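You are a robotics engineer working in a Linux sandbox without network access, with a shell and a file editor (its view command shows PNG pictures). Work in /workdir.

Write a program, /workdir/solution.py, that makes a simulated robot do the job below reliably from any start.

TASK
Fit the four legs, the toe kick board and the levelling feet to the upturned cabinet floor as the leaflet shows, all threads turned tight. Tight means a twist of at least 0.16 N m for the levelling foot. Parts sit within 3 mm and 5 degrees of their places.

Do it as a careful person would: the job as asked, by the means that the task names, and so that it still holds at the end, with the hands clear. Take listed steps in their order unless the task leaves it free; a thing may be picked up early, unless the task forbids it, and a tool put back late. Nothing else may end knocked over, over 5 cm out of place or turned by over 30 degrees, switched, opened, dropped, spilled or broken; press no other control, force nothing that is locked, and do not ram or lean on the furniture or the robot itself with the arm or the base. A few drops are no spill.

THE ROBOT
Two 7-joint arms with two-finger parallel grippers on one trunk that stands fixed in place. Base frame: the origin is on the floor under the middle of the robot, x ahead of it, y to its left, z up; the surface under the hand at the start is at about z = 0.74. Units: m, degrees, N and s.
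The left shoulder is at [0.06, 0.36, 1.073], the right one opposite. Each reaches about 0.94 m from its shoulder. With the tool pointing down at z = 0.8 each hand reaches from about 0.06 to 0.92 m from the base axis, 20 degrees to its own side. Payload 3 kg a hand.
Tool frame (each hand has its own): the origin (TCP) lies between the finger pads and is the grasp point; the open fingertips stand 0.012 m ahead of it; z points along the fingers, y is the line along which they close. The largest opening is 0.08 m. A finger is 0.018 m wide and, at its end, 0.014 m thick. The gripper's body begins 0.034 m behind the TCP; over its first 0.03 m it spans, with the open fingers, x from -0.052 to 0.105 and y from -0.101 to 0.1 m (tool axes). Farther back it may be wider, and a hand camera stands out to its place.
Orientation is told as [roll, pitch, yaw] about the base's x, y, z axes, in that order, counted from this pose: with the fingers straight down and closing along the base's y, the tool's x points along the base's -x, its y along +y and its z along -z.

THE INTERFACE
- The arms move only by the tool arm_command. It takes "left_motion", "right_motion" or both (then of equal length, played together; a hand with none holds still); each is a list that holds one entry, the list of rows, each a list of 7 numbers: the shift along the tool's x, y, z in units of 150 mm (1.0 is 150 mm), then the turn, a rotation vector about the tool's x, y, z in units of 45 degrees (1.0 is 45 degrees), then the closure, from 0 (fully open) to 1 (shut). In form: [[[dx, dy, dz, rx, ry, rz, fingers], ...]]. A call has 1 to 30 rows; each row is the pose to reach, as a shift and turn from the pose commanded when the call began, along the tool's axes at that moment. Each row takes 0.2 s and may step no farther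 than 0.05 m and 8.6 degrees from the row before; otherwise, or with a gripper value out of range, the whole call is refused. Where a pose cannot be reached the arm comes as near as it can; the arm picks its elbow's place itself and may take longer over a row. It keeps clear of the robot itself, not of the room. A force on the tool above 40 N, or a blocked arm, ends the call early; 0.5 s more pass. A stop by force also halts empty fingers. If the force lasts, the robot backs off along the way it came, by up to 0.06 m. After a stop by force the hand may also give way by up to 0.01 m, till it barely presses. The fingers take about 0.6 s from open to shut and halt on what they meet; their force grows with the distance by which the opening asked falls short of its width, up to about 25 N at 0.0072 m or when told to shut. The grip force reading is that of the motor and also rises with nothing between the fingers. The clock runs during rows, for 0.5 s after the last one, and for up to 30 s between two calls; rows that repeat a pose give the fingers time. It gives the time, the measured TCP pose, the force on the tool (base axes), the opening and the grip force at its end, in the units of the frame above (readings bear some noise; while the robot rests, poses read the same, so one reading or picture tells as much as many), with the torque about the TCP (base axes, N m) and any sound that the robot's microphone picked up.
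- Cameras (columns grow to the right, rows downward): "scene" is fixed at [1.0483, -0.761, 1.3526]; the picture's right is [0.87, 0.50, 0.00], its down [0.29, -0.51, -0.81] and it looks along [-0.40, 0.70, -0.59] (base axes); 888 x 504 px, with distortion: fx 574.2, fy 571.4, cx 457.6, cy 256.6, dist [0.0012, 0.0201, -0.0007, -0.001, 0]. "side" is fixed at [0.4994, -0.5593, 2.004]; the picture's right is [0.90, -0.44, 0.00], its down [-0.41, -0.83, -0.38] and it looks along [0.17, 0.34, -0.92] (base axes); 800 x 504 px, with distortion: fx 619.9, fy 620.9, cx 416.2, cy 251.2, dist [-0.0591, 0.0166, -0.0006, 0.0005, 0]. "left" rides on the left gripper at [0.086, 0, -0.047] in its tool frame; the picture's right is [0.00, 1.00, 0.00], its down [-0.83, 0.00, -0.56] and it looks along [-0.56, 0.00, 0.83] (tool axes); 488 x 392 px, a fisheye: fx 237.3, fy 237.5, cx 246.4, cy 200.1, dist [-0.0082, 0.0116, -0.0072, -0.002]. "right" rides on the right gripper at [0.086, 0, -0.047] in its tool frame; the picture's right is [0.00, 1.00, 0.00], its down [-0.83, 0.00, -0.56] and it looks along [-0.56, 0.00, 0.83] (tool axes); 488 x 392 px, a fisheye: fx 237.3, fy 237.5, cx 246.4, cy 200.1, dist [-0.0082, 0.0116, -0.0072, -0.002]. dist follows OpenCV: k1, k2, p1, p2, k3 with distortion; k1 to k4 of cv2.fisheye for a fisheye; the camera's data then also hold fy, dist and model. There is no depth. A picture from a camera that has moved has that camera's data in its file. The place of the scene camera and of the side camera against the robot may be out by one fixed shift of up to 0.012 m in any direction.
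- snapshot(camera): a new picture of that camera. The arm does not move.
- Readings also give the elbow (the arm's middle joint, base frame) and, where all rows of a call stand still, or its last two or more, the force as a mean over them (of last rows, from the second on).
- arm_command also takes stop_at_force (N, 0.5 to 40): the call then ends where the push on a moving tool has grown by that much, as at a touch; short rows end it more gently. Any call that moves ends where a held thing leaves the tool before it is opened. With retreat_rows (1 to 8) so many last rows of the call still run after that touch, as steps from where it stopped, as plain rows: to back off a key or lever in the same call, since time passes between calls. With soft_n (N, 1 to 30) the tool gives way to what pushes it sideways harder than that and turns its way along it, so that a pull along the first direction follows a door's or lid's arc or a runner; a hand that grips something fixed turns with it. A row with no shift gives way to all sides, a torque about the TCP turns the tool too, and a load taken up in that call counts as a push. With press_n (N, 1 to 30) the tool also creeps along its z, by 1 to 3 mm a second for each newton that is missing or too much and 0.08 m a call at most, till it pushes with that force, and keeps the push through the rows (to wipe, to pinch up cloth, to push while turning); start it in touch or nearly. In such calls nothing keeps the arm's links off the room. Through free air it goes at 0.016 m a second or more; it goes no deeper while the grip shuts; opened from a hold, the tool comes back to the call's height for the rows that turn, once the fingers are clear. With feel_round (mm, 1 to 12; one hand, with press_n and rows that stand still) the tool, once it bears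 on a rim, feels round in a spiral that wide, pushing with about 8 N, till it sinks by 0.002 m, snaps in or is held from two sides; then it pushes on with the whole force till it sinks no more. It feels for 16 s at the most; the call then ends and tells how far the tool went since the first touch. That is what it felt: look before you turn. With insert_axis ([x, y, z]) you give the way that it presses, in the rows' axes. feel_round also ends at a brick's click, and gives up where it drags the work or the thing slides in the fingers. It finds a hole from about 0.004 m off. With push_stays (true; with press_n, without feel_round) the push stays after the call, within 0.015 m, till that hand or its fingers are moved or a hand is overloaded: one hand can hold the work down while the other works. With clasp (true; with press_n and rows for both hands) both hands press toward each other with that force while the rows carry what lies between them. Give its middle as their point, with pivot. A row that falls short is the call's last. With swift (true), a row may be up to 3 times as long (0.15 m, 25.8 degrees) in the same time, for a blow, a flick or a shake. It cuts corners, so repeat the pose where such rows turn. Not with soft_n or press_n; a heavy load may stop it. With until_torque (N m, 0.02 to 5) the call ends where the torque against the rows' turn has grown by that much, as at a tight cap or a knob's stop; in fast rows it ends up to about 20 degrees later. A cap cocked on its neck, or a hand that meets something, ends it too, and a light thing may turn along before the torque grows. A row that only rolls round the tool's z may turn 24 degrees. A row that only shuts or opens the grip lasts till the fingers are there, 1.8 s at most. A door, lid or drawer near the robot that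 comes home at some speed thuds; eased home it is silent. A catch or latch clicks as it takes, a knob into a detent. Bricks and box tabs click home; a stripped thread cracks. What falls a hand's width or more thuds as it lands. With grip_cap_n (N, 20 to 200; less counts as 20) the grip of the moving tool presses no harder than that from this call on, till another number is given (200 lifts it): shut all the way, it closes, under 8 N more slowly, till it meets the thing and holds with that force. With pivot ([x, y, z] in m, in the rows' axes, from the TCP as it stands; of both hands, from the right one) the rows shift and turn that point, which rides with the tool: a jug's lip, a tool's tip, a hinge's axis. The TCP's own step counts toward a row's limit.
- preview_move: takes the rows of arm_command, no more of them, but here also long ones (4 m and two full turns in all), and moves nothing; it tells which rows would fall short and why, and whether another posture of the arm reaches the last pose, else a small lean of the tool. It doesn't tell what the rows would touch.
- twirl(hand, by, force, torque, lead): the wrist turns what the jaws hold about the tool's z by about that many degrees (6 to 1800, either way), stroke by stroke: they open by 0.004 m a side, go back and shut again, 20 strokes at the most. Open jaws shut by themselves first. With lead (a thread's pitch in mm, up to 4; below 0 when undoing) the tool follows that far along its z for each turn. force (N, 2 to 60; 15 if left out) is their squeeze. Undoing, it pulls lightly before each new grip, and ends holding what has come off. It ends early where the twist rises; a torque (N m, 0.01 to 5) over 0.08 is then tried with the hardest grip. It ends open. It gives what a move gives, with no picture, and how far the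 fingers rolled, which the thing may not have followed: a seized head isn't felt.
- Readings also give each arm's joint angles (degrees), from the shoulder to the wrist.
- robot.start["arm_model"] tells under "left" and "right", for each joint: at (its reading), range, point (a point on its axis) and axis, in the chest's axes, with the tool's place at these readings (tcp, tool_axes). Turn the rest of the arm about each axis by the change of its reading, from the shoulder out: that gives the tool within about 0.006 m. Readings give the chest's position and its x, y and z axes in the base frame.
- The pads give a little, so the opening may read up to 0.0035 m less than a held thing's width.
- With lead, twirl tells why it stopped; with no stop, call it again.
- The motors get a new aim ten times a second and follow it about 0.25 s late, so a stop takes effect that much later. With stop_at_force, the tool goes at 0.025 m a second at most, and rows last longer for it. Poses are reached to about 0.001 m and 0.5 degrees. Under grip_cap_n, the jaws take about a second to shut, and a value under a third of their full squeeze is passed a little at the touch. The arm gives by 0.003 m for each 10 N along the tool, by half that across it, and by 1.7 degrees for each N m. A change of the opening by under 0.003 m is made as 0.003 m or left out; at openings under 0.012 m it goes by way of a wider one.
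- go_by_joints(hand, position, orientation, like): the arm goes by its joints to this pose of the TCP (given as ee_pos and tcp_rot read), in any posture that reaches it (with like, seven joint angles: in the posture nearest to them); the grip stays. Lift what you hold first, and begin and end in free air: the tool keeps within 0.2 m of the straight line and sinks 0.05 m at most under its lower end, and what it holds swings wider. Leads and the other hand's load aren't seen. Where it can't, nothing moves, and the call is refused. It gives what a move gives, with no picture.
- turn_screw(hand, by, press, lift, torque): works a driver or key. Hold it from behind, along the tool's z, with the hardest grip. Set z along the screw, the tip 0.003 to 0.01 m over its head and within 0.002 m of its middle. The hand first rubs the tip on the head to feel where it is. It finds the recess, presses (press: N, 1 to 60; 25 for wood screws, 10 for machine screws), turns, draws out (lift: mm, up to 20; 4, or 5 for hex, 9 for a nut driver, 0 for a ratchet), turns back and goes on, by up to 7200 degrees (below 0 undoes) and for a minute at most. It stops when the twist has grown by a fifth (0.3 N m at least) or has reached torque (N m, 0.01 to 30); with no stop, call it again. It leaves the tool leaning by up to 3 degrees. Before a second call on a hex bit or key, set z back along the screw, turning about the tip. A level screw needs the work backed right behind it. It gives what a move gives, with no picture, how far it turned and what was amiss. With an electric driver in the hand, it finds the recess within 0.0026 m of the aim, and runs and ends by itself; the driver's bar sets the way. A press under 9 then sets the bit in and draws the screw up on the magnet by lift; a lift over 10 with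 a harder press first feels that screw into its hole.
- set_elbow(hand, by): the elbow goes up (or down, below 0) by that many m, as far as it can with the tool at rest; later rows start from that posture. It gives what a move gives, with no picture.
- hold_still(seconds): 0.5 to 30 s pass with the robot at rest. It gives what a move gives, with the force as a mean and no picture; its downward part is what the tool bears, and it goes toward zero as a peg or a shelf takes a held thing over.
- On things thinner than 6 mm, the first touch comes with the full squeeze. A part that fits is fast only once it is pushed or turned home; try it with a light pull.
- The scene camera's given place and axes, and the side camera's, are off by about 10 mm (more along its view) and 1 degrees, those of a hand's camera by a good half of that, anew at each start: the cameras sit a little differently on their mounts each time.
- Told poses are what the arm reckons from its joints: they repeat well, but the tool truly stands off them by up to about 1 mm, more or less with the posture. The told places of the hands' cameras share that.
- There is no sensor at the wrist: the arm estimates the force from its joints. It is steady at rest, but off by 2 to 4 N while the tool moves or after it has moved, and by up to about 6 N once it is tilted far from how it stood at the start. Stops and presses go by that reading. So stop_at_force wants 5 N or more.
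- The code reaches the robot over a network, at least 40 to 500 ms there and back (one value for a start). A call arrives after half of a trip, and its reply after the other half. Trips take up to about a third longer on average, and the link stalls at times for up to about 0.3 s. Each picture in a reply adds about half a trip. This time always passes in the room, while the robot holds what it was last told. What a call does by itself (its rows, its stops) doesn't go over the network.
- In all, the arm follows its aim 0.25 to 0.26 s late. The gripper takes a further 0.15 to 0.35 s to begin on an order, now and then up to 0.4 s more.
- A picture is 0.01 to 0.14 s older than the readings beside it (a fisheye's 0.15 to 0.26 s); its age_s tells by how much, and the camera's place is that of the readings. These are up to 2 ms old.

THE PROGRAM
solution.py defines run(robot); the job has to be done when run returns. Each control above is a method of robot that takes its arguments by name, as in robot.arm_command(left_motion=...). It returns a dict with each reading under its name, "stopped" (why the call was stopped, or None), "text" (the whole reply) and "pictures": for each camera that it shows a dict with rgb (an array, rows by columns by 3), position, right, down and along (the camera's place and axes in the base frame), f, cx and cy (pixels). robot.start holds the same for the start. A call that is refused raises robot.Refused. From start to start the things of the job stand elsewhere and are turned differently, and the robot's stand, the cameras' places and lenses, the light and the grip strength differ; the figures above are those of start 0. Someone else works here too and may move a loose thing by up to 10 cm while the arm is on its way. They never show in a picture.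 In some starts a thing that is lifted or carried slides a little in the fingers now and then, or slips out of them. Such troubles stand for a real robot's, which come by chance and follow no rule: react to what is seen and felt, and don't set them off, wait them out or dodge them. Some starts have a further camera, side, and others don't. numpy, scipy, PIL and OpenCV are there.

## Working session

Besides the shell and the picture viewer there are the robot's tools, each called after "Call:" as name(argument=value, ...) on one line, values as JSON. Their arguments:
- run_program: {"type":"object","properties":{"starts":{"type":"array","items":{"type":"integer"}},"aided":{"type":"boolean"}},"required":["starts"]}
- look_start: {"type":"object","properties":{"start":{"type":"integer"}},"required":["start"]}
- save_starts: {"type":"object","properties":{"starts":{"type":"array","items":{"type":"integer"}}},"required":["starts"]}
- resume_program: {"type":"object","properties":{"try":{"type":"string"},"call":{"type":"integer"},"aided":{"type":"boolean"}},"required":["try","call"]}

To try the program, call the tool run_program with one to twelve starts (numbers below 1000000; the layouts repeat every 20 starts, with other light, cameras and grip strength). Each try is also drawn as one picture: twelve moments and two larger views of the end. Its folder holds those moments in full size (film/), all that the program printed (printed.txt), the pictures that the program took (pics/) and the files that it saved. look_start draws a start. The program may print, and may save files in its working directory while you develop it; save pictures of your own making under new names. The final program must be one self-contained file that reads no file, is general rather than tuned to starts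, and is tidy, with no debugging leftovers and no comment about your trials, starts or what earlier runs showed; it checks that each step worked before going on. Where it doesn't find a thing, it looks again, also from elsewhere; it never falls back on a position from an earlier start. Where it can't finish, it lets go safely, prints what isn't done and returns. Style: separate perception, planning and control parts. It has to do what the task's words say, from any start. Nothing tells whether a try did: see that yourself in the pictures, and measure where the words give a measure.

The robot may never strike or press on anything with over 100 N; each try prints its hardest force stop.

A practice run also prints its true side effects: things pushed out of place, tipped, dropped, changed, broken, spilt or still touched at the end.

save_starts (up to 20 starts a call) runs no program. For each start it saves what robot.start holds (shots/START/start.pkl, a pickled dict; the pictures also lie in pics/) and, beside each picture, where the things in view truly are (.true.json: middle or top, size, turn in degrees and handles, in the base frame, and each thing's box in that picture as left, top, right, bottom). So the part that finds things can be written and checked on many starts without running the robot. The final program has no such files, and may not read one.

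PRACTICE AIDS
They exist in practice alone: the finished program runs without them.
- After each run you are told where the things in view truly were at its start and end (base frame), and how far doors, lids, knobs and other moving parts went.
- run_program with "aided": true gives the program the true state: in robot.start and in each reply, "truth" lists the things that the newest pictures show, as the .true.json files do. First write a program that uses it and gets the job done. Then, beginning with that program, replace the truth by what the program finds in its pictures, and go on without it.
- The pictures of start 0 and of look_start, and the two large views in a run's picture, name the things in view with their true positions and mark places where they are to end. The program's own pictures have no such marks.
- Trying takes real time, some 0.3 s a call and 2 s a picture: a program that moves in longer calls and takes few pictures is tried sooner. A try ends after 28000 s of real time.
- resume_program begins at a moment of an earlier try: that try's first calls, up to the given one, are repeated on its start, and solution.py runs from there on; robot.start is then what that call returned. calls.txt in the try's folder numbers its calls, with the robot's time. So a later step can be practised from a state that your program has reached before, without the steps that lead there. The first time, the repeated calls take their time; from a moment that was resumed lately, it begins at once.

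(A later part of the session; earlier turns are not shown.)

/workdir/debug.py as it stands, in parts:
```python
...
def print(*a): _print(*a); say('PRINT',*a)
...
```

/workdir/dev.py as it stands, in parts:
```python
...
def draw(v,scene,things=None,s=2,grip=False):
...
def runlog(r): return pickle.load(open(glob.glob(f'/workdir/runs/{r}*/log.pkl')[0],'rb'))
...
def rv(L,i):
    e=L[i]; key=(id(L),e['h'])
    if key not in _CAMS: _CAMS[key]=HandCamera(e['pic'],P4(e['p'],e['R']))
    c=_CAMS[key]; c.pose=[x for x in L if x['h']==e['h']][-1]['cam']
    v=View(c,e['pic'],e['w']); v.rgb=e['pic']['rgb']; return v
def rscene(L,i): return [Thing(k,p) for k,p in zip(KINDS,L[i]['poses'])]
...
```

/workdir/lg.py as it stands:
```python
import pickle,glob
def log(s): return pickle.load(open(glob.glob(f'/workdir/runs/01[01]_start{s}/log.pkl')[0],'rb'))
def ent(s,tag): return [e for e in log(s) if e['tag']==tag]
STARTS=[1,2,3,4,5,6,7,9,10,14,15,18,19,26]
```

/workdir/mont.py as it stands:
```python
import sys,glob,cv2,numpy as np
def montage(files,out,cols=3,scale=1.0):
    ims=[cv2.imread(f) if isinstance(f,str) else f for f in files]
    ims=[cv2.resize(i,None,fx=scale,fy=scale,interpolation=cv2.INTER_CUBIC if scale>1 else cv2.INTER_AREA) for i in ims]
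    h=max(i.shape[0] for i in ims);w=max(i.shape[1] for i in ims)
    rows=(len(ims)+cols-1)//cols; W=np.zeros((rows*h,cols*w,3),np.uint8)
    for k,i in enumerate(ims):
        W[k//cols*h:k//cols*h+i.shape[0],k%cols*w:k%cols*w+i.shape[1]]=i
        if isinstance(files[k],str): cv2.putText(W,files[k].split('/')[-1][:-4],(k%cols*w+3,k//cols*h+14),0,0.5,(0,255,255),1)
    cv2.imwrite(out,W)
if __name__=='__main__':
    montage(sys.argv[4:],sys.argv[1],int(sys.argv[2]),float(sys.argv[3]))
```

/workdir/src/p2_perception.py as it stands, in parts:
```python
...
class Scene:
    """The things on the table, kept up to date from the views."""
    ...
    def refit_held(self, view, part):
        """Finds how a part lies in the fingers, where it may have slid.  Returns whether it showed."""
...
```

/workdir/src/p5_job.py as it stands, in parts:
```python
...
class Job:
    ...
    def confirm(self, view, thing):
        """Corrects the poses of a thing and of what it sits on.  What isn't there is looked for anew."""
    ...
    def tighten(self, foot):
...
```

```bash
cd /workdir && cut -c1-230 runs/014_start1/out.txt
```

```text
  18.0   v3 search floor True q0.98/6 [ 788.2 -224.8  759.9] err[ 0.2  0.2 -0.1] y-87.5/-88 t0.1/0 [ 0.8  2.8 -2.1]
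  45.7   v7 search floor True q0.96/6 [ 787.2 -226.6  760.5] err[-0.8 -1.6  0.5] y-87.7/-88 t0.0/0 [  3.4   1.9 -10.4]
  45.7   v7 search rack True q0.98/6 [759.8  98.9 770.2] y-0.0 t0.1 
  45.7   v7 search board True q0.85/11 [ 759.1 -470.7  794.8] err[-0.9  2.3  0.8] y179.8/180 t0.4/0 
  45.7   v7 refit leg True q0.95/1 [654.9 134.5 798.8] err[-0.1 -0.5  0.8] y0.0/-90 t1.5/0
  45.7   v7 refit leg True q0.94/1 [725.1 134.7 798.7] err[ 0.1 -0.3  0.7] y-0.0/-90 t0.5/0
  45.7   v7 refit leg True q0.97/1 [795.2 134.3 798.8] err[ 0.2 -0.7  0.8] y0.0/-90 t0.4/0
  45.7   v7 refit leg True q0.95/1 [865.1 134.1 798.8] err[ 0.1 -0.9  0.8] y-0.0/-90 t0.4/0
  45.7   v7 refit foot True q0.94/1 [654.9  63.3 764.5] err[-0.1 -1.7 -0.5] y-0.0/-90 t0.8/0
  45.7   v7 refit foot True q0.96/1 [724.6  63.2 764.4] err[-0.4 -1.8 -0.6] y-0.0/-90 t1.1/0
  45.7   v7 refit foot True q0.95/1 [794.6  63.7 764.3] err[-0.4 -1.3 -0.7] y-0.0/-90 t1.1/0
  45.7   v7 refit foot True q0.95/1 [864.3  63.7 764.5] err[-0.7 -1.3 -0.5] y-0.0/-90 t0.7/0
  45.7   v7 refit holder True q0.63/1 [ 760.3 -500.   740.3] y179.8 t0.0
  73.2 MOVE call 22 floor right cost 0.25 [ 716.5 -334.5  778.5] tilt 0 roll -45 -> [ 622.2 -321.6  778.5] tilt 0 roll -49 table
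  77.0   v8 refit floor True q0.97/1 [ 787.6 -224.6  760.7] err[-0.4  0.4  0.7] y-87.5/-88 t0.1/0
  81.7     26 arm_command {'stop_at_force': 10} [0.7174, -0.3322, 0.7785] F [-1.5, 2.2, 0.9] w 0.0601 []
  88.2     28 arm_command {'stop_at_force': 25} [0.6233, -0.3215, 0.7776] F [2.3, 0.6, -0.2] w 0.037 []
  91.3   v9 refit floor True q0.97/1 [ 701.3 -217.4  760.5] err[-0.7  0.6  0.5] y-90.9/-91 t0.1/0
  91.3 MOVE call 32 leg right cost 0.02 [654.9 135.  818.8] tilt 2 roll -70 -> [ 624.7 -321.2  828.4] tilt 0 roll -35 floor
  97.0   v10 refit rack True q0.96/1 [760.4  99.4 769.8] y-0.0 t0.0
  97.0   v10 refit leg True q0.94/1 [655.5 134.4 797.9] err[ 0.5 -0.6 -0.1] y-0.0/-90 t0.2/0
 101.7     36 arm_command {'stop_at_force': 10} [0.6555, 0.1345, 0.818] F [-0.7, 0.3, 1.6] w 0.0569 []
 105.7   v11 held leg True q0.93/1 [655.9 134.1 830. ] err[0.9 0.1 0. ] y0.1/-90 t0.4/0 in tool [-0.  -0.2 47.7]
 105.7   spigot q0.76/9 [655.9 134.1 830. ] err[0.9 0.1 0. ] y-1.4/-90 t0.4/0
 110.8   v12 held leg True q0.97/1 [ 625.  -321.5  857.4] err[-0.  -0.5  0.4] y0.7/-89 t0.1/0 in tool [ 0.2 -0.2 47.7]
 110.8   v12 refit floor True q0.98/1 [ 701.3 -218.   760.7] err[-0.7 -0.   0.7] y-90.9/-91 t0.1/0
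 112.7   v13 held leg True q0.96/1 [ 624.9 -321.   831.9] err[-0.1 -0.  -0.1] y-0.3/-91 t0.2/0 in tool [ 0.  -0.1 47.6]
 112.7   v13 refit floor True q0.97/1 [ 701.2 -217.8  760.5] err[-0.8  0.2  0.5] y-90.9/-91 t0.1/0
 116.0     45 arm_command {'stop_at_force': 10} [0.6251, -0.3217, 0.8278] F [-1.3, 1.4, 5.0] w 0.033 []
 119.5   v14 refit floor True q0.98/1 [ 701.3 -217.9  760.4] err[-0.7  0.1  0.4] y-90.9/-91 t0.1/0
 119.5   v14 refit leg True q0.96/1 [ 625.2 -321.9  807.8] err[ 0.2  0.1 -0.2] y-1.3/-92 t0.1/0
 119.5 MOVE call 49 leg right cost 0.87 [726.  135.3 818.2] tilt 10 roll -52 -> [ 774.7 -324.1  828.2] tilt 10 roll -17 floor
 124.5   v15 refit rack True q0.98/1 [760.3  99.1 769.6] y0.0 t0.0
 124.5   v15 refit leg True q0.93/1 [725.7 134.1 797.7] err[ 0.7 -0.9 -0.3] y0.0/-90 t0.3/0
 129.2     53 arm_command {'stop_at_force': 10} [0.7254, 0.1338, 0.8171] F [0.5, 0.1, 1.0] w 0.058 []
 133.3   v16 held leg True q0.95/1 [726.4 133.7 830.2] err[ 1.4 -0.3  0.2] y-0.3/-90 t0.8/1 in tool [ 6.9  0.1 46.1]
 133.3   spigot q0.87/9 [726.4 133.7 830.2] err[ 1.4 -0.3  0.2] y0.0/-90 t0.8/1
 138.5   v17 held leg True q0.91/1 [ 776.8 -323.2  856.5] err[0.8 0.8 0.5] y-1.0/-91 t0.4/1 in tool [ 6.8  0.3 46.2]
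 138.5   v17 refit floor True q0.99/1 [ 701.6 -218.1  760.2] err[-0.4 -0.1  0.2] y-90.9/-91 t0.1/0
 140.4   v18 held leg True q0.95/1 [ 775.4 -324.6  830.3] err[1.4 0.4 0.3] y-0.3/-91 t0.2/1 in tool [ 6.8  0.3 46.2]
 140.4   v18 refit floor True q0.96/1 [ 701.9 -218.4  760.1] err[-0.1 -0.4  0.1] y-90.9/-91 t0.1/0
 143.8     62 arm_command {'stop_at_force': 10} [0.774, -0.325, 0.8269] F [-1.0, 2.1, 3.5] w 0.034 []
 146.8   v19 refit floor True q0.98/1 [ 701.8 -218.2  760.3] err[-0.2 -0.2  0.3] y-90.9/-91 t0.1/0
 146.8   v19 refit leg True q0.92/1 [ 775.9 -324.4  807.8] err[ 0.9  0.6 -0.2] y-0.8/-91 t0.0/0
 150.8 MOVE call 67 leg left cost 0.01 [795.7 134.7 818.2] tilt 0 roll 32 -> [ 628.5 -112.2  828.5] tilt 0 roll 54 floor
 155.4   v20 refit rack True q0.95/1 [760.1  99.  770.6] y-0.1 t0.1
 155.4   v20 refit leg True q0.85/1 [795.6 133.8 798.4] err[ 0.6 -1.2  0.4] y-0.1/-90 t0.4/0
 160.1     71 arm_command {'stop_at_force': 10} [0.7953, 0.1339, 0.818] F [0.6, 0.4, -0.2] w 0.058 []
 164.2   v21 held leg True q0.93/1 [796.8 133.8 830.5] err[ 0.8 -1.2  0.5] y0.8/-90 t0.7/0 in tool [-0.2 -0.  47.3]
 164.2   spigot q0.84/9 [796.8 133.8 830.5] err[ 0.8 -1.2  0.5] y2.8/-90 t0.7/0
 168.4   v22 held leg True q0.96/1 [ 628.9 -112.6  856.6] err[ 0.9 -0.6  0.6] y-2.1/-94 t0.3/0 in tool [-0.1 -0.  47.3]
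 168.4   v22 refit floor True q0.97/1 [ 701.5 -218.9  760.5] err[-0.5 -0.9  0.5] y-91.1/-91 t0.0/0
 170.3   v23 held leg True q0.96/1 [ 628.9 -113.   831.4] err[ 0.9 -1.   0.4] y-1.9/-93 t0.2/1 in tool [-0.2 -0.  47.4]
 170.3   v23 refit floor True q0.99/1 [ 701.2 -218.9  760.7] err[-0.8 -0.9  0.7] y-91.1/-91 t0.1/0
 173.6     80 arm_command {'stop_at_force': 10} [0.6276, -0.1123, 0.8278] F [-0.8, 1.6, 3.1] w 0.034 []
 177.1   v24 refit floor True q0.97/1 [ 701.2 -218.7  760.8] err[-0.8 -0.7  0.8] y-91.1/-91 t0.0/0
 177.1   v24 refit leg True q0.95/1 [ 628.9 -112.6  808.3] err[ 0.9 -0.6  0.3] y-1.1/-92 t0.3/0
 177.1 MOVE call 84 leg left cost 1.96 [864.8 134.5 822. ] tilt 20 roll 28 -> [ 777.3 -114.6  831.5] tilt 20 roll 48 floor
 181.2   v25 refit rack True q0.98/1 [759.8  99.2 770.7] y-0.2 t0.1
 181.2   v25 refit leg True q0.94/1 [865.6 133.6 798.3] err[ 0.6 -1.4  0.3] y-0.1/-90 t0.8/0
 185.9     88 arm_command {'stop_at_force': 10} [0.865, 0.134, 0.8209] F [0.7, 1.5, -0.5] w 0.058 []
 190.1   v26 held leg True q0.96/1 [866.6 133.8 830.7] err[ 1.6 -1.2  0.7] y0.4/-90 t1.2/0 in tool [15.8 -0.3 47.6]
 190.1   spigot q0.88/9 [866.6 133.8 830.7] err[ 1.6 -1.2  0.7] y0.1/-90 t1.2/0
 194.0   v27 held leg True q0.92/1 [ 778.2 -115.2  856.6] err[ 1.2 -2.2  0.6] y-1.9/-91 t0.3/1 in tool [15.4 -0.2 47.7]
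 194.0   v27 refit floor True q0.99/1 [ 701.3 -219.   760.3] err[-0.7 -1.   0.3] y-91.2/-91 t0.1/0
 195.9   v28 held leg True q0.88/1 [ 778.  -114.7  831. ] err[ 1.  -1.7  0. ] y-0.6/-91 t0.5/1 in tool [15.9 -0.2 47.6]
 195.9   v28 refit floor True q0.98/1 [ 701.3 -218.8  760.1] err[-0.7 -0.8  0.1] y-91.3/-91 t0.1/0
 199.3     97 arm_command {'stop_at_force': 10} [0.7771, -0.1146, 0.8313] F [-1.0, 3.4, 2.5] w 0.034 []
 202.8   v29 refit floor True q0.99/1 [ 701.4 -219.   760.3] err[-0.6 -1.   0.3] y-91.2/-91 t0.1/0
 202.8   v29 refit leg True q0.83/1 [ 779.  -115.8  808.3] err[ 0.  -0.8  0.3] y-1.0/-91 t0.3/0
 209.2 MOVE call 103 board right cost 0.16 [ 760.3 -500.   818.3] tilt 0 roll -34 -> [ 816.4 -221.4  828.2] tilt 0 roll 33 floor
 213.0   v30 refit holder True q0.98/1 [ 760.3 -499.7  740. ] y-179.9 t0.0
 213.0   v30 refit board True q0.94/1 [ 760.1 -472.4  794.9] err[0.1 0.6 0.9] y-180.0/180 t0.9/0
 217.6     107 arm_command {'stop_at_force': 10} [0.7603, -0.5006, 0.8196] F [-0.6, 0.8, 0.8] w 0.0399 []
 221.1   v31 held board True q0.85/1 [ 759.5 -472.2  833. ] err[0.5 0.8 1. ] y-179.8/-180 t0.8/1 in tool [ 0.2 -0.  25.2]
 226.5   v32 held board True q0.93/1 [ 790.3 -222.   890. ] err[ 1.3 -1.   1. ] y-91.5/-92 t0.1/0 in tool [ 0.2  0.  24.9]
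 226.5   v32 refit floor True q0.76/1 [ 702.7 -218.7  760.6] err[ 0.7 -0.7  0.6] y-90.9/-91 t0.0/0
 228.4   v33 held board True q0.95/1 [ 789.4 -220.4  864.9] err[ 0.4 -0.4  0.9] y-91.0/-91 t0.1/0 in tool [ 0.2  0.  24.9]
 228.4   v33 refit floor True q0.77/1 [ 702.4 -218.8  760.6] err[ 0.4 -0.8  0.6] y-90.9/-91 t0.0/0
 233.3     116 arm_command {'stop_at_force': 10} [0.8176, -0.22, 0.83] F [-3.3, 0.1, 4.3] w 0.012 []
 236.8   v34 refit floor True q0.89/1 [ 702.7 -218.7  760.7] err[ 0.7 -0.7  0.7] y-90.9/-91 t0.0/0
 236.8   v34 refit board True q0.91/1 [ 790.9 -220.9  805.8] err[ 0.9 -0.9  1.8] y-90.9/-91 t0.3/0
 236.8 MOVE call 120 foot right cost 0.27 [654.8  64.2 783.8] tilt 1 roll -126 -> [ 776.7 -324.8  878.9] tilt 0 roll -34 leg
 243.8   v35 refit rack True q0.99/1 [759.9 100.5 769.7] y0.1 t0.1
 243.8   v35 refit foot True q0.94/1 [654.6  65.4 763.6] err[-0.4  0.4 -1.4] y0.1/-90 t1.0/0
 248.5     125 arm_command {'stop_at_force': 10} [0.6547, 0.0653, 0.7826] F [-2.2, 0.6, 2.1] w 0.0739 []
 252.6   v36 held foot True q0.67/31 [655.3  65.2 801.7] err[ 0.3  0.2 -1.3] y0.1/-90 t0.6/0 in tool [-1.4 -0.1 13.7]
 258.4   v37 held foot True q0.82/1 [ 779.  -325.1  902.6] err[ 1.  -0.1 -1.4] y59.5/-31 t0.3/0 in tool [-1.6  0.1 14. ]
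 258.4   v37 refit floor True q0.98/1 [ 701.8 -218.3  760.6] err[-0.2 -0.3  0.6] y-90.9/-91 t0.0/0
 258.4   v37 refit leg True q0.86/1 [ 775.6 -324.9  807.9] err[ 0.6  0.1 -0.1] y-0.8/-91 t0.1/0
 260.4   v38 held foot True q0.76/31 [ 775.5 -325.2  877.3] err[ 0.5 -0.2 -0.7] y59.0/-31 t0.4/0 in tool [-1.5  0.1 13.9]
 260.4   v38 refit floor True q0.98/1 [ 702.  -218.1  760.7] err[-0.  -0.1  0.7] y-90.9/-91 t0.0/0
 260.4   v38 refit leg True q0.67/1 [ 775.8 -324.6  808. ] err[ 0.8  0.4 -0. ] y-0.8/-91 t0.0/0
 264.0     134 arm_command {'stop_at_force': 10} [0.7741, -0.3248, 0.878] F [0.5, 2.6, 3.8] w 0.0479 []
 267.0   v39 refit floor True q0.97/1 [ 701.8 -218.2  760.6] err[-0.2 -0.2  0.6] y-90.9/-91 t0.0/0
 267.0   v39 refit leg False q0.00/1 [ 775.7 -324.7  807.9] err[ 0.7 -0.7 -0.1] y-0.8/-91 t0.1/0
 267.0 PRINT Trying again: the leg is not where it was
 285.8   v43 search leg False q0.38/11 [ 775.7 -324.7  807.9] err[ 0.7 -0.7 -0.1] y-0.8/-91 t0.1/0 
 307.8   v47 search leg False q0.33/11 [ 775.7 -324.7  807.9] err[ 0.7 -0.7 -0.1] y-0.8/-91 t0.1/0 
 329.3   v51 search leg False q0.37/11 [ 775.7 -324.7  807.9] err[ 0.7 -0.7 -0.1] y-0.8/-91 t0.1/0 
 351.8   v55 search leg True q0.55/11 [ 777.7 -324.1  805.4] err[ 2.7 -0.1 -2.6] y40.2/-91 t3.7/0 
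 351.8 MOVE call 175 foot right cost 0.37 [724.3  64.7 785.2] tilt 4 roll -48 -> [ 624.8 -322.   881. ] tilt 5 roll -50 leg
 361.6   v56 refit rack True q0.93/1 [760.1  99.5 769.6] y0.1 t0.0
 361.6   v56 refit foot True q0.95/1 [724.7  63.9 763.7] err[-0.3 -1.1 -1.3] y0.1/-90 t1.6/0
 366.3     180 arm_command {'stop_at_force': 10} [0.7243, 0.0647, 0.7853] F [-2.4, 0.5, 2.5] w 0.0739 []
 370.4   v57 held foot True q0.96/1 [725.7  64.4 801.7] err[ 0.7 -0.6 -1.3] y0.1/-90 t0.3/0 in tool [-0.2  0.  16.7]
 375.7   v58 held foot True q0.78/31 [ 626.8 -322.2  901.1] err[ 0.8 -0.2 -1.9] y-31.2/-121 t0.2/0 in tool [-0.5  0.  17. ]
 375.7   v58 refit floor True q0.98/1 [ 701.1 -217.9  760.2] err[-0.9  0.1  0.2] y-90.9/-91 t0.0/0
 375.7   v58 refit leg True q0.95/1 [ 625.1 -322.1  807.4] err[ 0.1 -0.1 -0.6] y-1.3/-92 t0.2/0
 378.1   v59 held foot True q0.80/1 [ 624.6 -321.6  878. ] err[ 0.6  0.4 -1. ] y-31.2/-121 t0.1/0 in tool [-0.2  0.1 16.8]
 378.1   v59 refit floor True q0.90/1 [ 701.4 -218.1  760.4] err[-0.6 -0.1  0.4] y-91.0/-91 t0.0/0
 378.1   v59 refit leg True q0.93/1 [ 625.4 -322.1  807.8] err[ 0.4 -0.1 -0.2] y-1.4/-92 t0.1/0
 381.4     189 arm_command {'stop_at_force': 10} [0.6238, -0.3221, 0.8808] F [-1.5, 1.0, 2.9] w 0.0475 ['stopped in row 3 (right hand): FORCE; ']
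 384.4   v60 refit floor True q0.93/1 [ 701.4 -217.8  760.2] err[-0.6  0.2  0.2] y-91.0/-91 t0.0/0
 384.4   v60 refit leg True q0.77/1 [ 625.8 -321.8  807.6] err[ 0.8  0.2 -0.4] y-1.4/-92 t0.1/0
 384.4   v60 refit foot True q0.79/1 [ 624.8 -321.8  858.2] err[-0.2  0.2 -1.8] y-31.5/-122 t0.7/0
 387.9 MOVE call 194 foot left cost 0.37 [794.5  64.8 785.1] tilt 4 roll 52 -> [ 628.6 -111.4  880.8] tilt 5 roll 39 leg
 392.9   v61 refit rack True q0.95/1 [759.5  98.8 770.8] y-0.1 t0.0
 392.9   v61 refit foot True q0.93/1 [794.1  63.9 764.9] err[-0.9 -1.1 -0.1] y-0.1/-90 t1.8/0
 397.6     198 arm_command {'stop_at_force': 10} [0.7941, 0.0643, 0.7858] F [0.2, 1.3, -1.0] w 0.0739 []
 401.7   v62 held foot True q0.89/1 [795.2  63.7 803.6] err[ 0.2 -1.3 -0.4] y-0.1/-90 t0.7/0 in tool [-0.4  0.1 16.1]
 406.1   v63 held foot True q0.90/1 [ 630.3 -111.4  901.8] err[ 0.3 -1.4 -0.2] y-31.0/-121 t0.2/1 in tool [-0.9 -0.  16.5]
 406.1   v63 refit floor True q0.97/1 [ 701.2 -219.5  760.4] err[-0.8 -1.5  0.4] y-91.2/-91 t0.0/0
 406.1   v63 refit leg True q0.96/1 [ 629.1 -113.   807.8] err[ 1.1 -1.  -0.2] y-1.2/-92 t0.2/0
 408.0   v64 held foot True q0.88/1 [ 628.6 -112.5  877.4] err[ 0.6 -1.5 -0.6] y-31.4/-121 t0.8/0 in tool [-0.4 -0.1 16.1]
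 408.0   v64 refit floor True q0.97/1 [ 701.1 -219.2  760.5] err[-0.9 -1.2  0.5] y-91.2/-91 t0.0/0
 408.0   v64 refit leg True q0.92/1 [ 629.2 -112.9  808. ] err[ 1.2 -0.9  0. ] y-1.2/-92 t0.2/0
 411.2     207 arm_command {'stop_at_force': 10} [0.6281, -0.1117, 0.8808] F [-1.0, 1.6, 2.3] w 0.0475 []
 414.7   v65 refit floor True q0.98/1 [ 701.2 -219.2  760.5] err[-0.8 -1.2  0.5] y-91.3/-91 t0.0/0
 414.7   v65 refit leg True q0.69/1 [ 630.1 -112.9  808. ] err[ 1.1 -1.9 -0. ] y-1.3/-91 t0.3/0
 414.7   v65 refit foot True q0.89/1 [ 629.4 -111.9  859.2] err[ 0.4 -0.9 -0.8] y-31.2/-121 t1.1/0
 414.7 MOVE call 211 foot left cost 2.48 [861.4  65.1 785.9] tilt 19 roll 33 -> [ 776.6 -114.7  881.1] tilt 20 roll 48 leg
 418.5   v66 refit rack True q0.92/1 [759.5  99.1 770.7] y-0.1 t0.0
 418.5   v66 refit foot True q0.94/1 [864.   64.2 764.8] err[-1.  -0.8 -0.2] y-0.1/-90 t1.5/0
 423.2     215 arm_command {'stop_at_force': 10} [0.8614, 0.0656, 0.7854] F [0.2, 0.8, -0.3] w 0.0745 []
 427.4   v67 held foot True q0.79/31 [865.9  63.6 803.5] err[ 0.9 -1.4 -0.5] y0.0/-90 t0.3/0 in tool [ 0.7  0.  16.7]
 431.8   v68 held foot True q0.86/1 [ 779.5 -116.   902.8] err[ 0.5 -1.  -0.2] y-0.9/-91 t0.8/1 in tool [ 0.9 -0.  16.4]
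 431.8   v68 refit floor True q0.97/1 [ 701.6 -218.8  760.7] err[-0.4 -0.8  0.7] y-91.2/-91 t0.1/0
 431.8   v68 refit leg True q0.95/1 [ 779.4 -115.6  808.3] err[ 0.4 -0.6  0.3] y-1.1/-91 t0.4/0
 433.7   v69 held foot True q0.75/31 [ 778.8 -115.8  877.9] err[-0.2 -0.8 -0.1] y-1.4/-91 t0.7/0 in tool [ 1.4  0.  15.8]
 433.7   v69 refit floor True q0.95/1 [ 701.8 -218.5  760.5] err[-0.2 -0.5  0.5] y-91.3/-91 t0.0/0
 433.7   v69 refit leg True q0.89/1 [ 779.7 -115.6  808.3] err[ 0.7 -0.6  0.3] y-1.1/-91 t0.5/0
 437.5     224 arm_command {'stop_at_force': 10} [0.7766, -0.114, 0.8809] F [0.3, 1.9, 2.4] w 0.0475 []
 440.6   v70 refit floor True q0.97/1 [ 701.3 -218.7  760.5] err[-0.7 -0.7  0.5] y-91.3/-91 t0.0/0
 440.6   v70 refit leg True q0.50/1 [ 779.5 -115.4  808.3] err[ 0.5 -1.4  0.3] y-1.1/-91 t0.5/0
 440.6   v70 refit foot True q0.82/1 [ 778.6 -114.9  859.4] err[-0.4 -0.9 -0.6] y-1.0/-91 t0.9/0
 450.6   v71 refit leg False q0.00/1 [ 777.7 -324.1  805.4] err[ 2.7 -0.1 -2.6] y40.2/-91 t3.7/0
 450.6 Traceback (most recent call last):
  File "solution.py", line 1599, in run
    try: _run(_R(robot))
         ~~~~^^^^^^^^^^^
  File "solution.py", line 1536, in run
    job.do()
    ~~~~~~^^
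  File "solution.py", line 1255, in do
    self.tighten(foot)
    ~~~~~~~~~~~~^^^^^^
  File "solution.py", line 1509, in tighten
    self.confirm(self.look(arm), foot)
    ~~~~~~~~~~~~^^^^^^^^^^^^^^^^^^^^^^
  File "solution.py", line 1336, in confirm
    raise Astray(base)
<run_path>.Astray: the leg is not where it was

 450.6 END cpu 50
```

```bash
cd /workdir && grep -v "refit floor True\|refit rack True" runs/014_start2/out.txt | cut -c1-230 | sed -n '48,200p' | head -90; tail -12 runs/014_start2/calls.txt | cut -c1-300
```

```text
 198.9   spigot q0.89/9 [866.  134.6 830. ] err[ 0.  -0.4 -0. ] y-0.2/-90 t0.1/0
 203.3   v27 held leg True q0.80/1 [ 776.3 -109.3  855.3] err[ 0.3 -0.3  0.3] y0.3/-90 t0.2/0 in tool [14.4  0.2 48. ]
 205.5   v28 held leg True q0.91/1 [ 775.1 -108.3  830.2] err[ 0.1 -0.3  0.2] y-0.8/-91 t0.4/0 in tool [14.9  0.2 47.9]
 209.4     97 arm_command {'stop_at_force': 10} [0.7741, -0.1073, 0.8307] F [-0.7, -1.9, 3.1] w 0.034 []
 212.8   v29 refit leg True q0.84/1 [ 776.5 -108.7  807.5] err[ 0.5 -0.7 -0.5] y-0.2/-90 t0.3/0
 219.7 MOVE call 103 board right cost 0.16 [ 760.4 -500.   818.2] tilt 0 roll -33 -> [ 815.1 -213.8  827.8] tilt 0 roll 34 floor
 223.7   v30 refit holder True q0.86/1 [ 759.2 -500.5  740.1] y-179.9 t0.0
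 223.7   v30 refit board True q0.98/1 [ 759.3 -472.9  795. ] err[-0.7  0.1  1. ] y-179.8/180 t0.9/0
 228.9     107 arm_command {'stop_at_force': 10} [0.7597, -0.5006, 0.8196] F [0.6, 1.5, 1.6] w 0.04 []
 232.6   v31 held board True q0.94/1 [ 759.8 -472.8  832.3] err[-0.2  0.2  0.3] y-179.7/-180 t1.1/1 in tool [-0.7 -0.2 25.4]
 238.4   v32 held board True q0.95/1 [ 786.7 -212.8  890.1] err[-0.3  2.2  0.1] y-90.4/-91 t0.4/1 in tool [-0.7 -0.2 25.4]
 240.6   v33 held board True q0.95/1 [ 785.6 -213.2  865.3] err[-0.4  1.8  0.3] y-90.1/-90 t0.1/0 in tool [-0.7 -0.2 25.3]
 244.2     116 arm_command {'stop_at_force': 10} [0.8151, -0.2147, 0.8833] F [1.4, 1.6, -2.0] w 0.012 ['stopped in row 2 (right hand): FORCE; ']
 247.3     117 arm_command {'stop_at_force': 15} [0.8138, -0.2132, 0.8336] F [-1.1, 0.5, 6.8] w 0.012 []
 247.3   v34 held board True q0.89/1 [ 785.6 -211.3  808.4] err[-0.4  1.7  0.4] y-90.4/-91 t0.3/0 in tool [-0.6 -0.2 25.4]
 250.8   v35 held board True q0.96/1 [ 785.8 -212.2  859.7] err[-0.2  1.8  0.7] y-90.4/-91 t0.2/0 in tool [-0.6 -0.1 25.4]
 256.1     122 arm_command {'stop_at_force': 10} [0.8152, -0.2132, 0.8321] F [-0.9, 0.6, 6.2] w 0.012 []
 257.3     123 arm_command {'stop_at_force': 15} [0.8153, -0.2132, 0.8321] F [-1.4, -1.0, 11.6] w 0.012 []
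 257.3   v36 held board True q0.88/1 [ 787.3 -210.9  806.9] err[0.3 2.1 0.9] y-90.0/-90 t0.8/1 in tool [-1.  -0.1 25.2]
 261.6   v37 refit board True q0.98/1 [ 788.2 -211.4  806.4] err[0.2 1.6 2.4] y-89.9/-90 t1.4/0
 261.6 MOVE call 128 foot right cost 0.30 [655.   64.6 785.7] tilt 1 roll -51 -> [ 776.  -316.3  881.7] tilt 0 roll -49 leg
 267.3   v38 refit foot True q0.96/1 [654.7  65.  763.4] err[-0.3 -0.  -1.6] y0.2/-90 t1.4/0
 272.6     132 arm_command {'stop_at_force': 10} [0.6547, 0.0652, 0.7852] F [1.9, 0.4, 0.0] w 0.074 []
 276.9   v39 held foot True q0.90/1 [655.6  66.2 802. ] err[ 0.6  1.2 -1. ] y0.3/-90 t0.7/0 in tool [-1.2 -0.  16.7]
 282.6   v40 held foot True q0.66/31 [ 776.8 -316.8  901. ] err[ 2.8  0.2 -3. ] y-30.4/-121 t3.0/1 in tool [-3.7  0.1 18.4]
 282.6   v40 refit leg True q0.76/1 [ 774.4 -318.4  807.9] err[ 0.4 -0.4 -0.1] y-0.4/-90 t0.1/0
 285.3   v41 held foot True q0.63/31 [ 772.  -318.6  879.3] err[-0.   0.4 -1.7] y-30.5/-121 t2.2/2 in tool [-1.1  0.1 16.8]
 285.3   v41 refit leg True q0.84/1 [ 774.6 -318.5  807.9] err[ 0.6 -0.5 -0.1] y-0.5/-90 t0.2/0
 289.5     141 arm_command {'stop_at_force': 10} [0.7746, -0.3186, 0.8804] F [0.8, 1.1, 3.4] w 0.0479 []
 292.8   v42 refit leg False q0.00/1 [ 774.6 -318.5  807.7] err[ 0.6 -0.5 -0.3] y-0.5/-90 t0.2/0
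 292.8 PRINT Trying again: the leg is not where it was
 312.9   v46 search leg False q0.30/11 [ 774.6 -318.5  807.7] err[ 0.6 -0.5 -0.3] y-0.5/-90 t0.2/0 
 336.6   v50 search leg False q0.38/11 [ 774.6 -318.5  807.7] err[ 0.6 -0.5 -0.3] y-0.5/-90 t0.2/0 
 359.5   v54 search leg False q0.35/11 [ 774.6 -318.5  807.7] err[ 0.6 -0.5 -0.3] y-0.5/-90 t0.2/0 
 383.5   v58 search leg True q0.50/11 [ 766.5 -321.9  830.8] err[-7.5 -3.9 22.8] y127.5/-90 t128.5/0 
 383.5 MOVE call 182 foot right cost 0.17 [724.7  64.9 782.5] tilt 4 roll -48 -> [ 624.1 -318.2  878.4] tilt 5 roll -49 leg
 394.4   v59 refit foot True q0.94/1 [724.6  64.9 764.1] err[-0.4 -0.1 -0.9] y0.1/-90 t1.5/0
 399.5     187 arm_command {'stop_at_force': 10} [0.7244, 0.0646, 0.7829] F [0.6, 2.8, 3.8] w 0.0739 []
 403.7   v60 held foot True q0.93/1 [725.8  65.7 802.4] err[ 0.8  0.7 -0.6] y0.2/-90 t0.4/0 in tool [-0.6 -0.1 14.1]
 409.3   v61 held foot True q0.52/31 [ 623.1 -318.8  900.4] err[ 0.1  0.2 -0.6] y-30.1/-120 t0.1/0 in tool [-0.4  0.1 14. ]
 409.3   v61 refit leg True q0.95/1 [ 624.7 -318.3  807.4] err[ 0.7 -0.3 -0.6] y0.1/-91 t0.1/0
 412.2   v62 held foot True q0.70/31 [ 624.8 -318.4  876.9] err[ 0.8 -0.4 -1.1] y-30.2/-120 t0.2/1 in tool [-0.9 -0.2 14.3]
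 412.2   v62 refit leg True q0.92/1 [ 624.9 -318.3  807.9] err[ 0.9 -0.3 -0.1] y0.1/-91 t0.3/0
 416.5     196 arm_command {'stop_at_force': 10} [0.6232, -0.3174, 0.8783] F [0.3, 1.5, 4.6] w 0.0483 []
 420.3   v63 refit leg True q0.79/1 [ 625.9 -318.6  807.9] err[ 0.9 -0.6 -0.1] y-0.0/-91 t0.1/0
 420.3   v63 refit foot True q0.81/1 [ 624.8 -318.4  858.5] err[-0.2 -0.4 -1.5] y-29.8/-120 t0.6/0
 424.1 MOVE call 201 foot left cost 0.38 [794.1  65.5 785.4] tilt 5 roll 52 -> [ 624.6 -108.5  880.3] tilt 5 roll 40 leg
 429.3   v64 refit foot True q0.95/1 [794.1  64.7 764.3] err[-0.9 -0.3 -0.7] y-0.0/-90 t1.9/0
 434.6     205 arm_command {'stop_at_force': 10} [0.794, 0.0645, 0.785] F [-0.6, -1.5, -1.4] w 0.074 []
 439.1   v65 held foot True q0.82/1 [796.2  64.1 803.2] err[ 1.2  0.1 -0.8] y-0.0/-90 t0.7/0 in tool [-0.7  0.  16.2]
 443.8   v66 held foot True q0.91/1 [ 625.7 -110.1  900.8] err[ 0.7 -0.1 -1.2] y-29.8/-120 t0.1/1 in tool [-1.  -0.1 16.4]
 443.8   v66 refit leg True q0.94/1 [ 625.9 -108.6  807.1] err[ 0.9 -0.6 -0.9] y-0.1/-90 t0.1/0
 446.0   v67 held foot True q0.90/1 [ 625.1 -107.9  877.4] err[ 0.1  0.1 -0.6] y-29.8/-120 t0.7/1 in tool [-0.4 -0.1 15.9]
 446.0   v67 refit leg True q0.94/1 [ 626.2 -108.7  807.2] err[ 1.2 -0.7 -0.8] y-0.0/-90 t0.0/0
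 449.7     214 arm_command {'stop_at_force': 10} [0.6257, -0.1085, 0.8805] F [-1.5, -0.1, 4.3] w 0.048 []
 453.4   v68 refit leg True q0.70/1 [ 626.6 -108.8  807.3] err[ 0.6 -0.8 -0.7] y-0.0/-90 t0.2/0
 453.4   v68 refit foot True q0.85/1 [ 626.  -107.9  858.7] err[-0.   0.1 -1.3] y-30.2/-120 t0.7/0
 453.4 MOVE call 218 foot left cost 2.14 [861.5  65.8 785.4] tilt 20 roll 33 -> [ 773.6 -108.   880.7] tilt 20 roll 49 leg
 457.8   v69 refit foot True q0.89/1 [864.3  65.1 764. ] err[-0.7  0.1 -1. ] y0.0/-90 t1.0/0
 462.9     222 arm_command {'stop_at_force': 10} [0.862, 0.0659, 0.7847] F [-0.7, -3.0, 1.3] w 0.074 []
 467.5   v70 held foot True q0.77/31 [864.7  64.3 803.3] err[-0.3  0.3 -0.7] y0.0/-90 t0.2/0 in tool [ 1.6 -0.1 15.3]
 472.4   v71 held foot True q0.76/31 [ 776.9 -109.8  902.4] err[-1.1  0.2 -0.6] y-0.3/-90 t1.1/1 in tool [ 2.3 -0.1 14.9]
 472.4   v71 refit leg True q0.95/1 [ 776.3 -107.6  807.7] err[ 0.3  0.4 -0.3] y-0.2/-90 t0.4/1
 475.1   v72 held foot True q0.76/31 [ 776.8 -107.9  877.4] err[-0.2  0.1 -0.6] y-0.3/-90 t0.6/1 in tool [ 1.6 -0.1 15.5]
 475.1   v72 refit leg True q0.89/1 [ 776.5 -108.1  807.8] err[ 0.5 -0.1 -0.2] y-0.2/-90 t0.6/1
 479.4     231 arm_command {'stop_at_force': 10} [0.7735, -0.1054, 0.8799] F [0.1, -4.1, 2.9] w 0.048 []
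 482.5   v73 refit leg True q0.56/1 [ 776.9 -108.3  807.8] err[ 0.9 -0.3 -0.2] y-0.2/-90 t0.6/1
 482.5   v73 refit foot True q0.75/1 [ 776.3 -107.4  858.9] err[ 0.3  0.6 -1.1] y0.2/-90 t0.7/1
 493.3     237 arm_command {} [0.8206, -0.2949, 0.8626] F [-1.1, 3.1, 5.2] w 0.0742 ['stops so far: 1, the hardest at 69 N', 'stopped in row 17 (right hand): the force on the tool passed its limit at 69 N (the readings are from af
 493.3 Traceback (most recent call last):
  File "solution.py", line 1599, in run
    try: _run(_R(robot))
         ~~~~^^^^^^^^^^^
  File "solution.py", line 1536, in run
    job.do()
    ~~~~~~^^
  File "solution.py", line 1255, in do
    self.tighten(foot)
    ~~~~~~~~~~~~^^^^^^
  File "solution.py", line 1508, in tighten
    self.travel(arm, raised(tool_at(top, arm.reach.heading(top)), 0.04))
    ~~~~~~~~~~~^^^^^^^^^^^^^^^^^^^^^^^^^^^^^^^^^^^^^^^^^^^^^^^^^^^^^^^^^
  File "solution.py", line 1262, in travel
    self.pass_over(arm, goal)
    ~~~~~~~~~~~~~~^^^^^^^^^^^
  File "solution.py", line 1266, in pass_over
    arm.follow(route(arm.reach, arm.pose, goal, arm.opening, obstacles, arm.load))
    ~~~~~~~~~~^^^^^^^^^^^^^^^^^^^^^^^^^^^^^^^^^^^^^^^^^^^^^^^^^^^^^^^^^^^^^^^^^^^^
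  File "solution.py", line 1165, in follow
    raise Mishap(f"the {self.name} arm was stopped: {self.stopped}")
226 472.4 s arm_command
227 472.7 s snapshot
228 475.1 s arm_command
229 475.4 s snapshot
230 477.8 s arm_command
231 479.4 s arm_command
232 480.6 s arm_command
233 482.5 s arm_command
234 482.8 s snapshot
235 486.1 s arm_command
236 489.1 s arm_command
237 493.3 s arm_command
```

View /workdir/runs/014_start2/film.png

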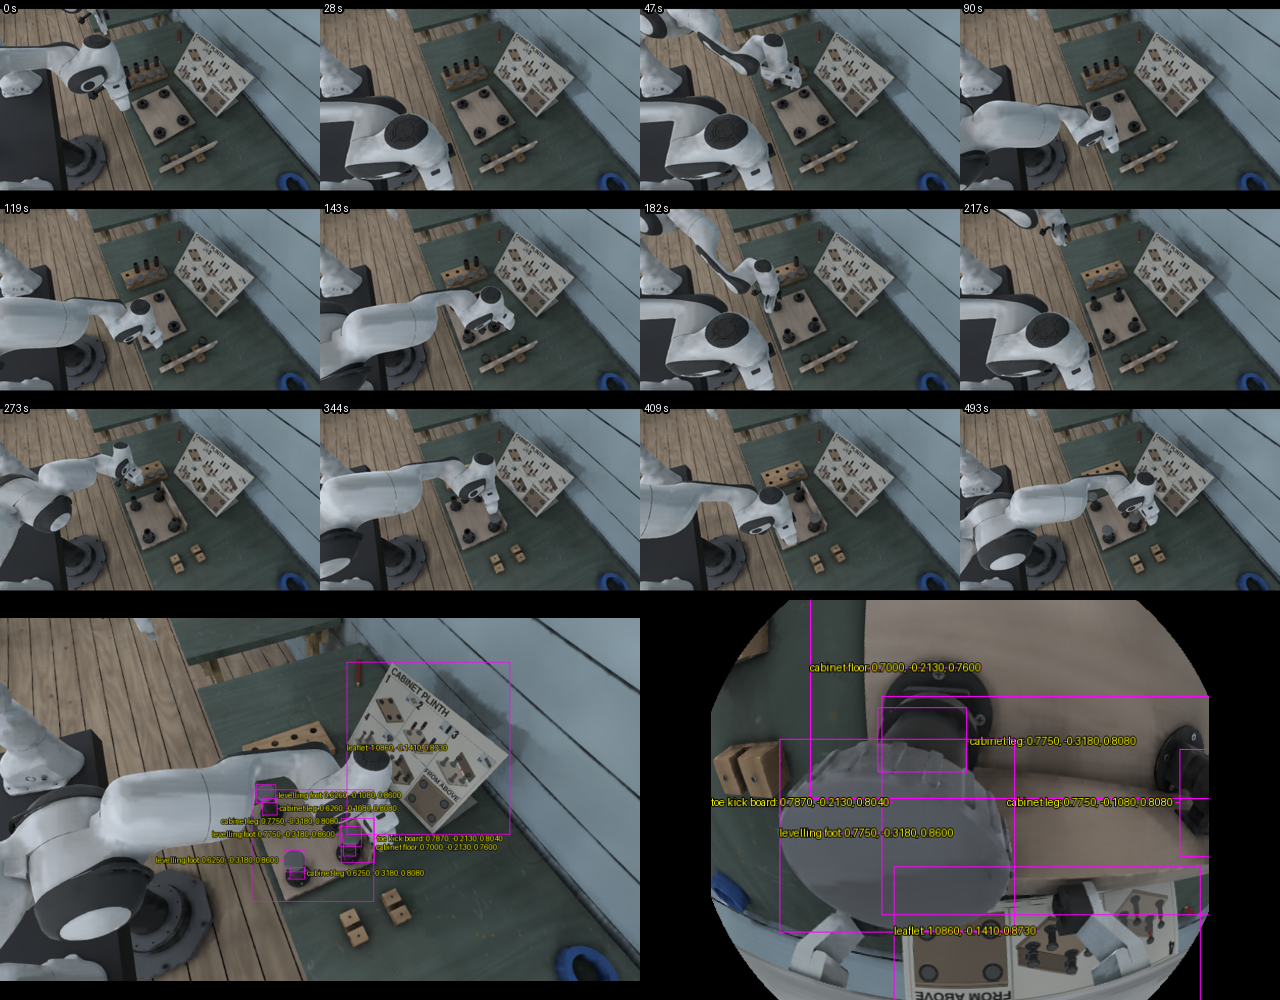

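```bash
cd /workdir
cat > t7.py <<'E'
from dev import *
import sys
L=runlog(sys.argv[1]); ids=[int(a) for a in sys.argv[2].split(',')]; ims=[]
for i in ids:
    v=rv(L,i); S=[t for t in rscene(L,i) if t.pose is not None]; part=rscene(L,i)[L[i]['load']]
    S=[t for t in S if t.pose is not part.pose]; sc=Scene(); sc.things=S+[part]
    print(sc.refit_held(v,part))
    im=draw(v,S+[part],[part],s=3); ims.append(im[300:1100,330:1150])
mont.montage(ims,'pics/m.png',3,.6)
E
python t7.py 014_start2 39,40,41,61,62,71
```

```text
True
True
True
True
True
True
```

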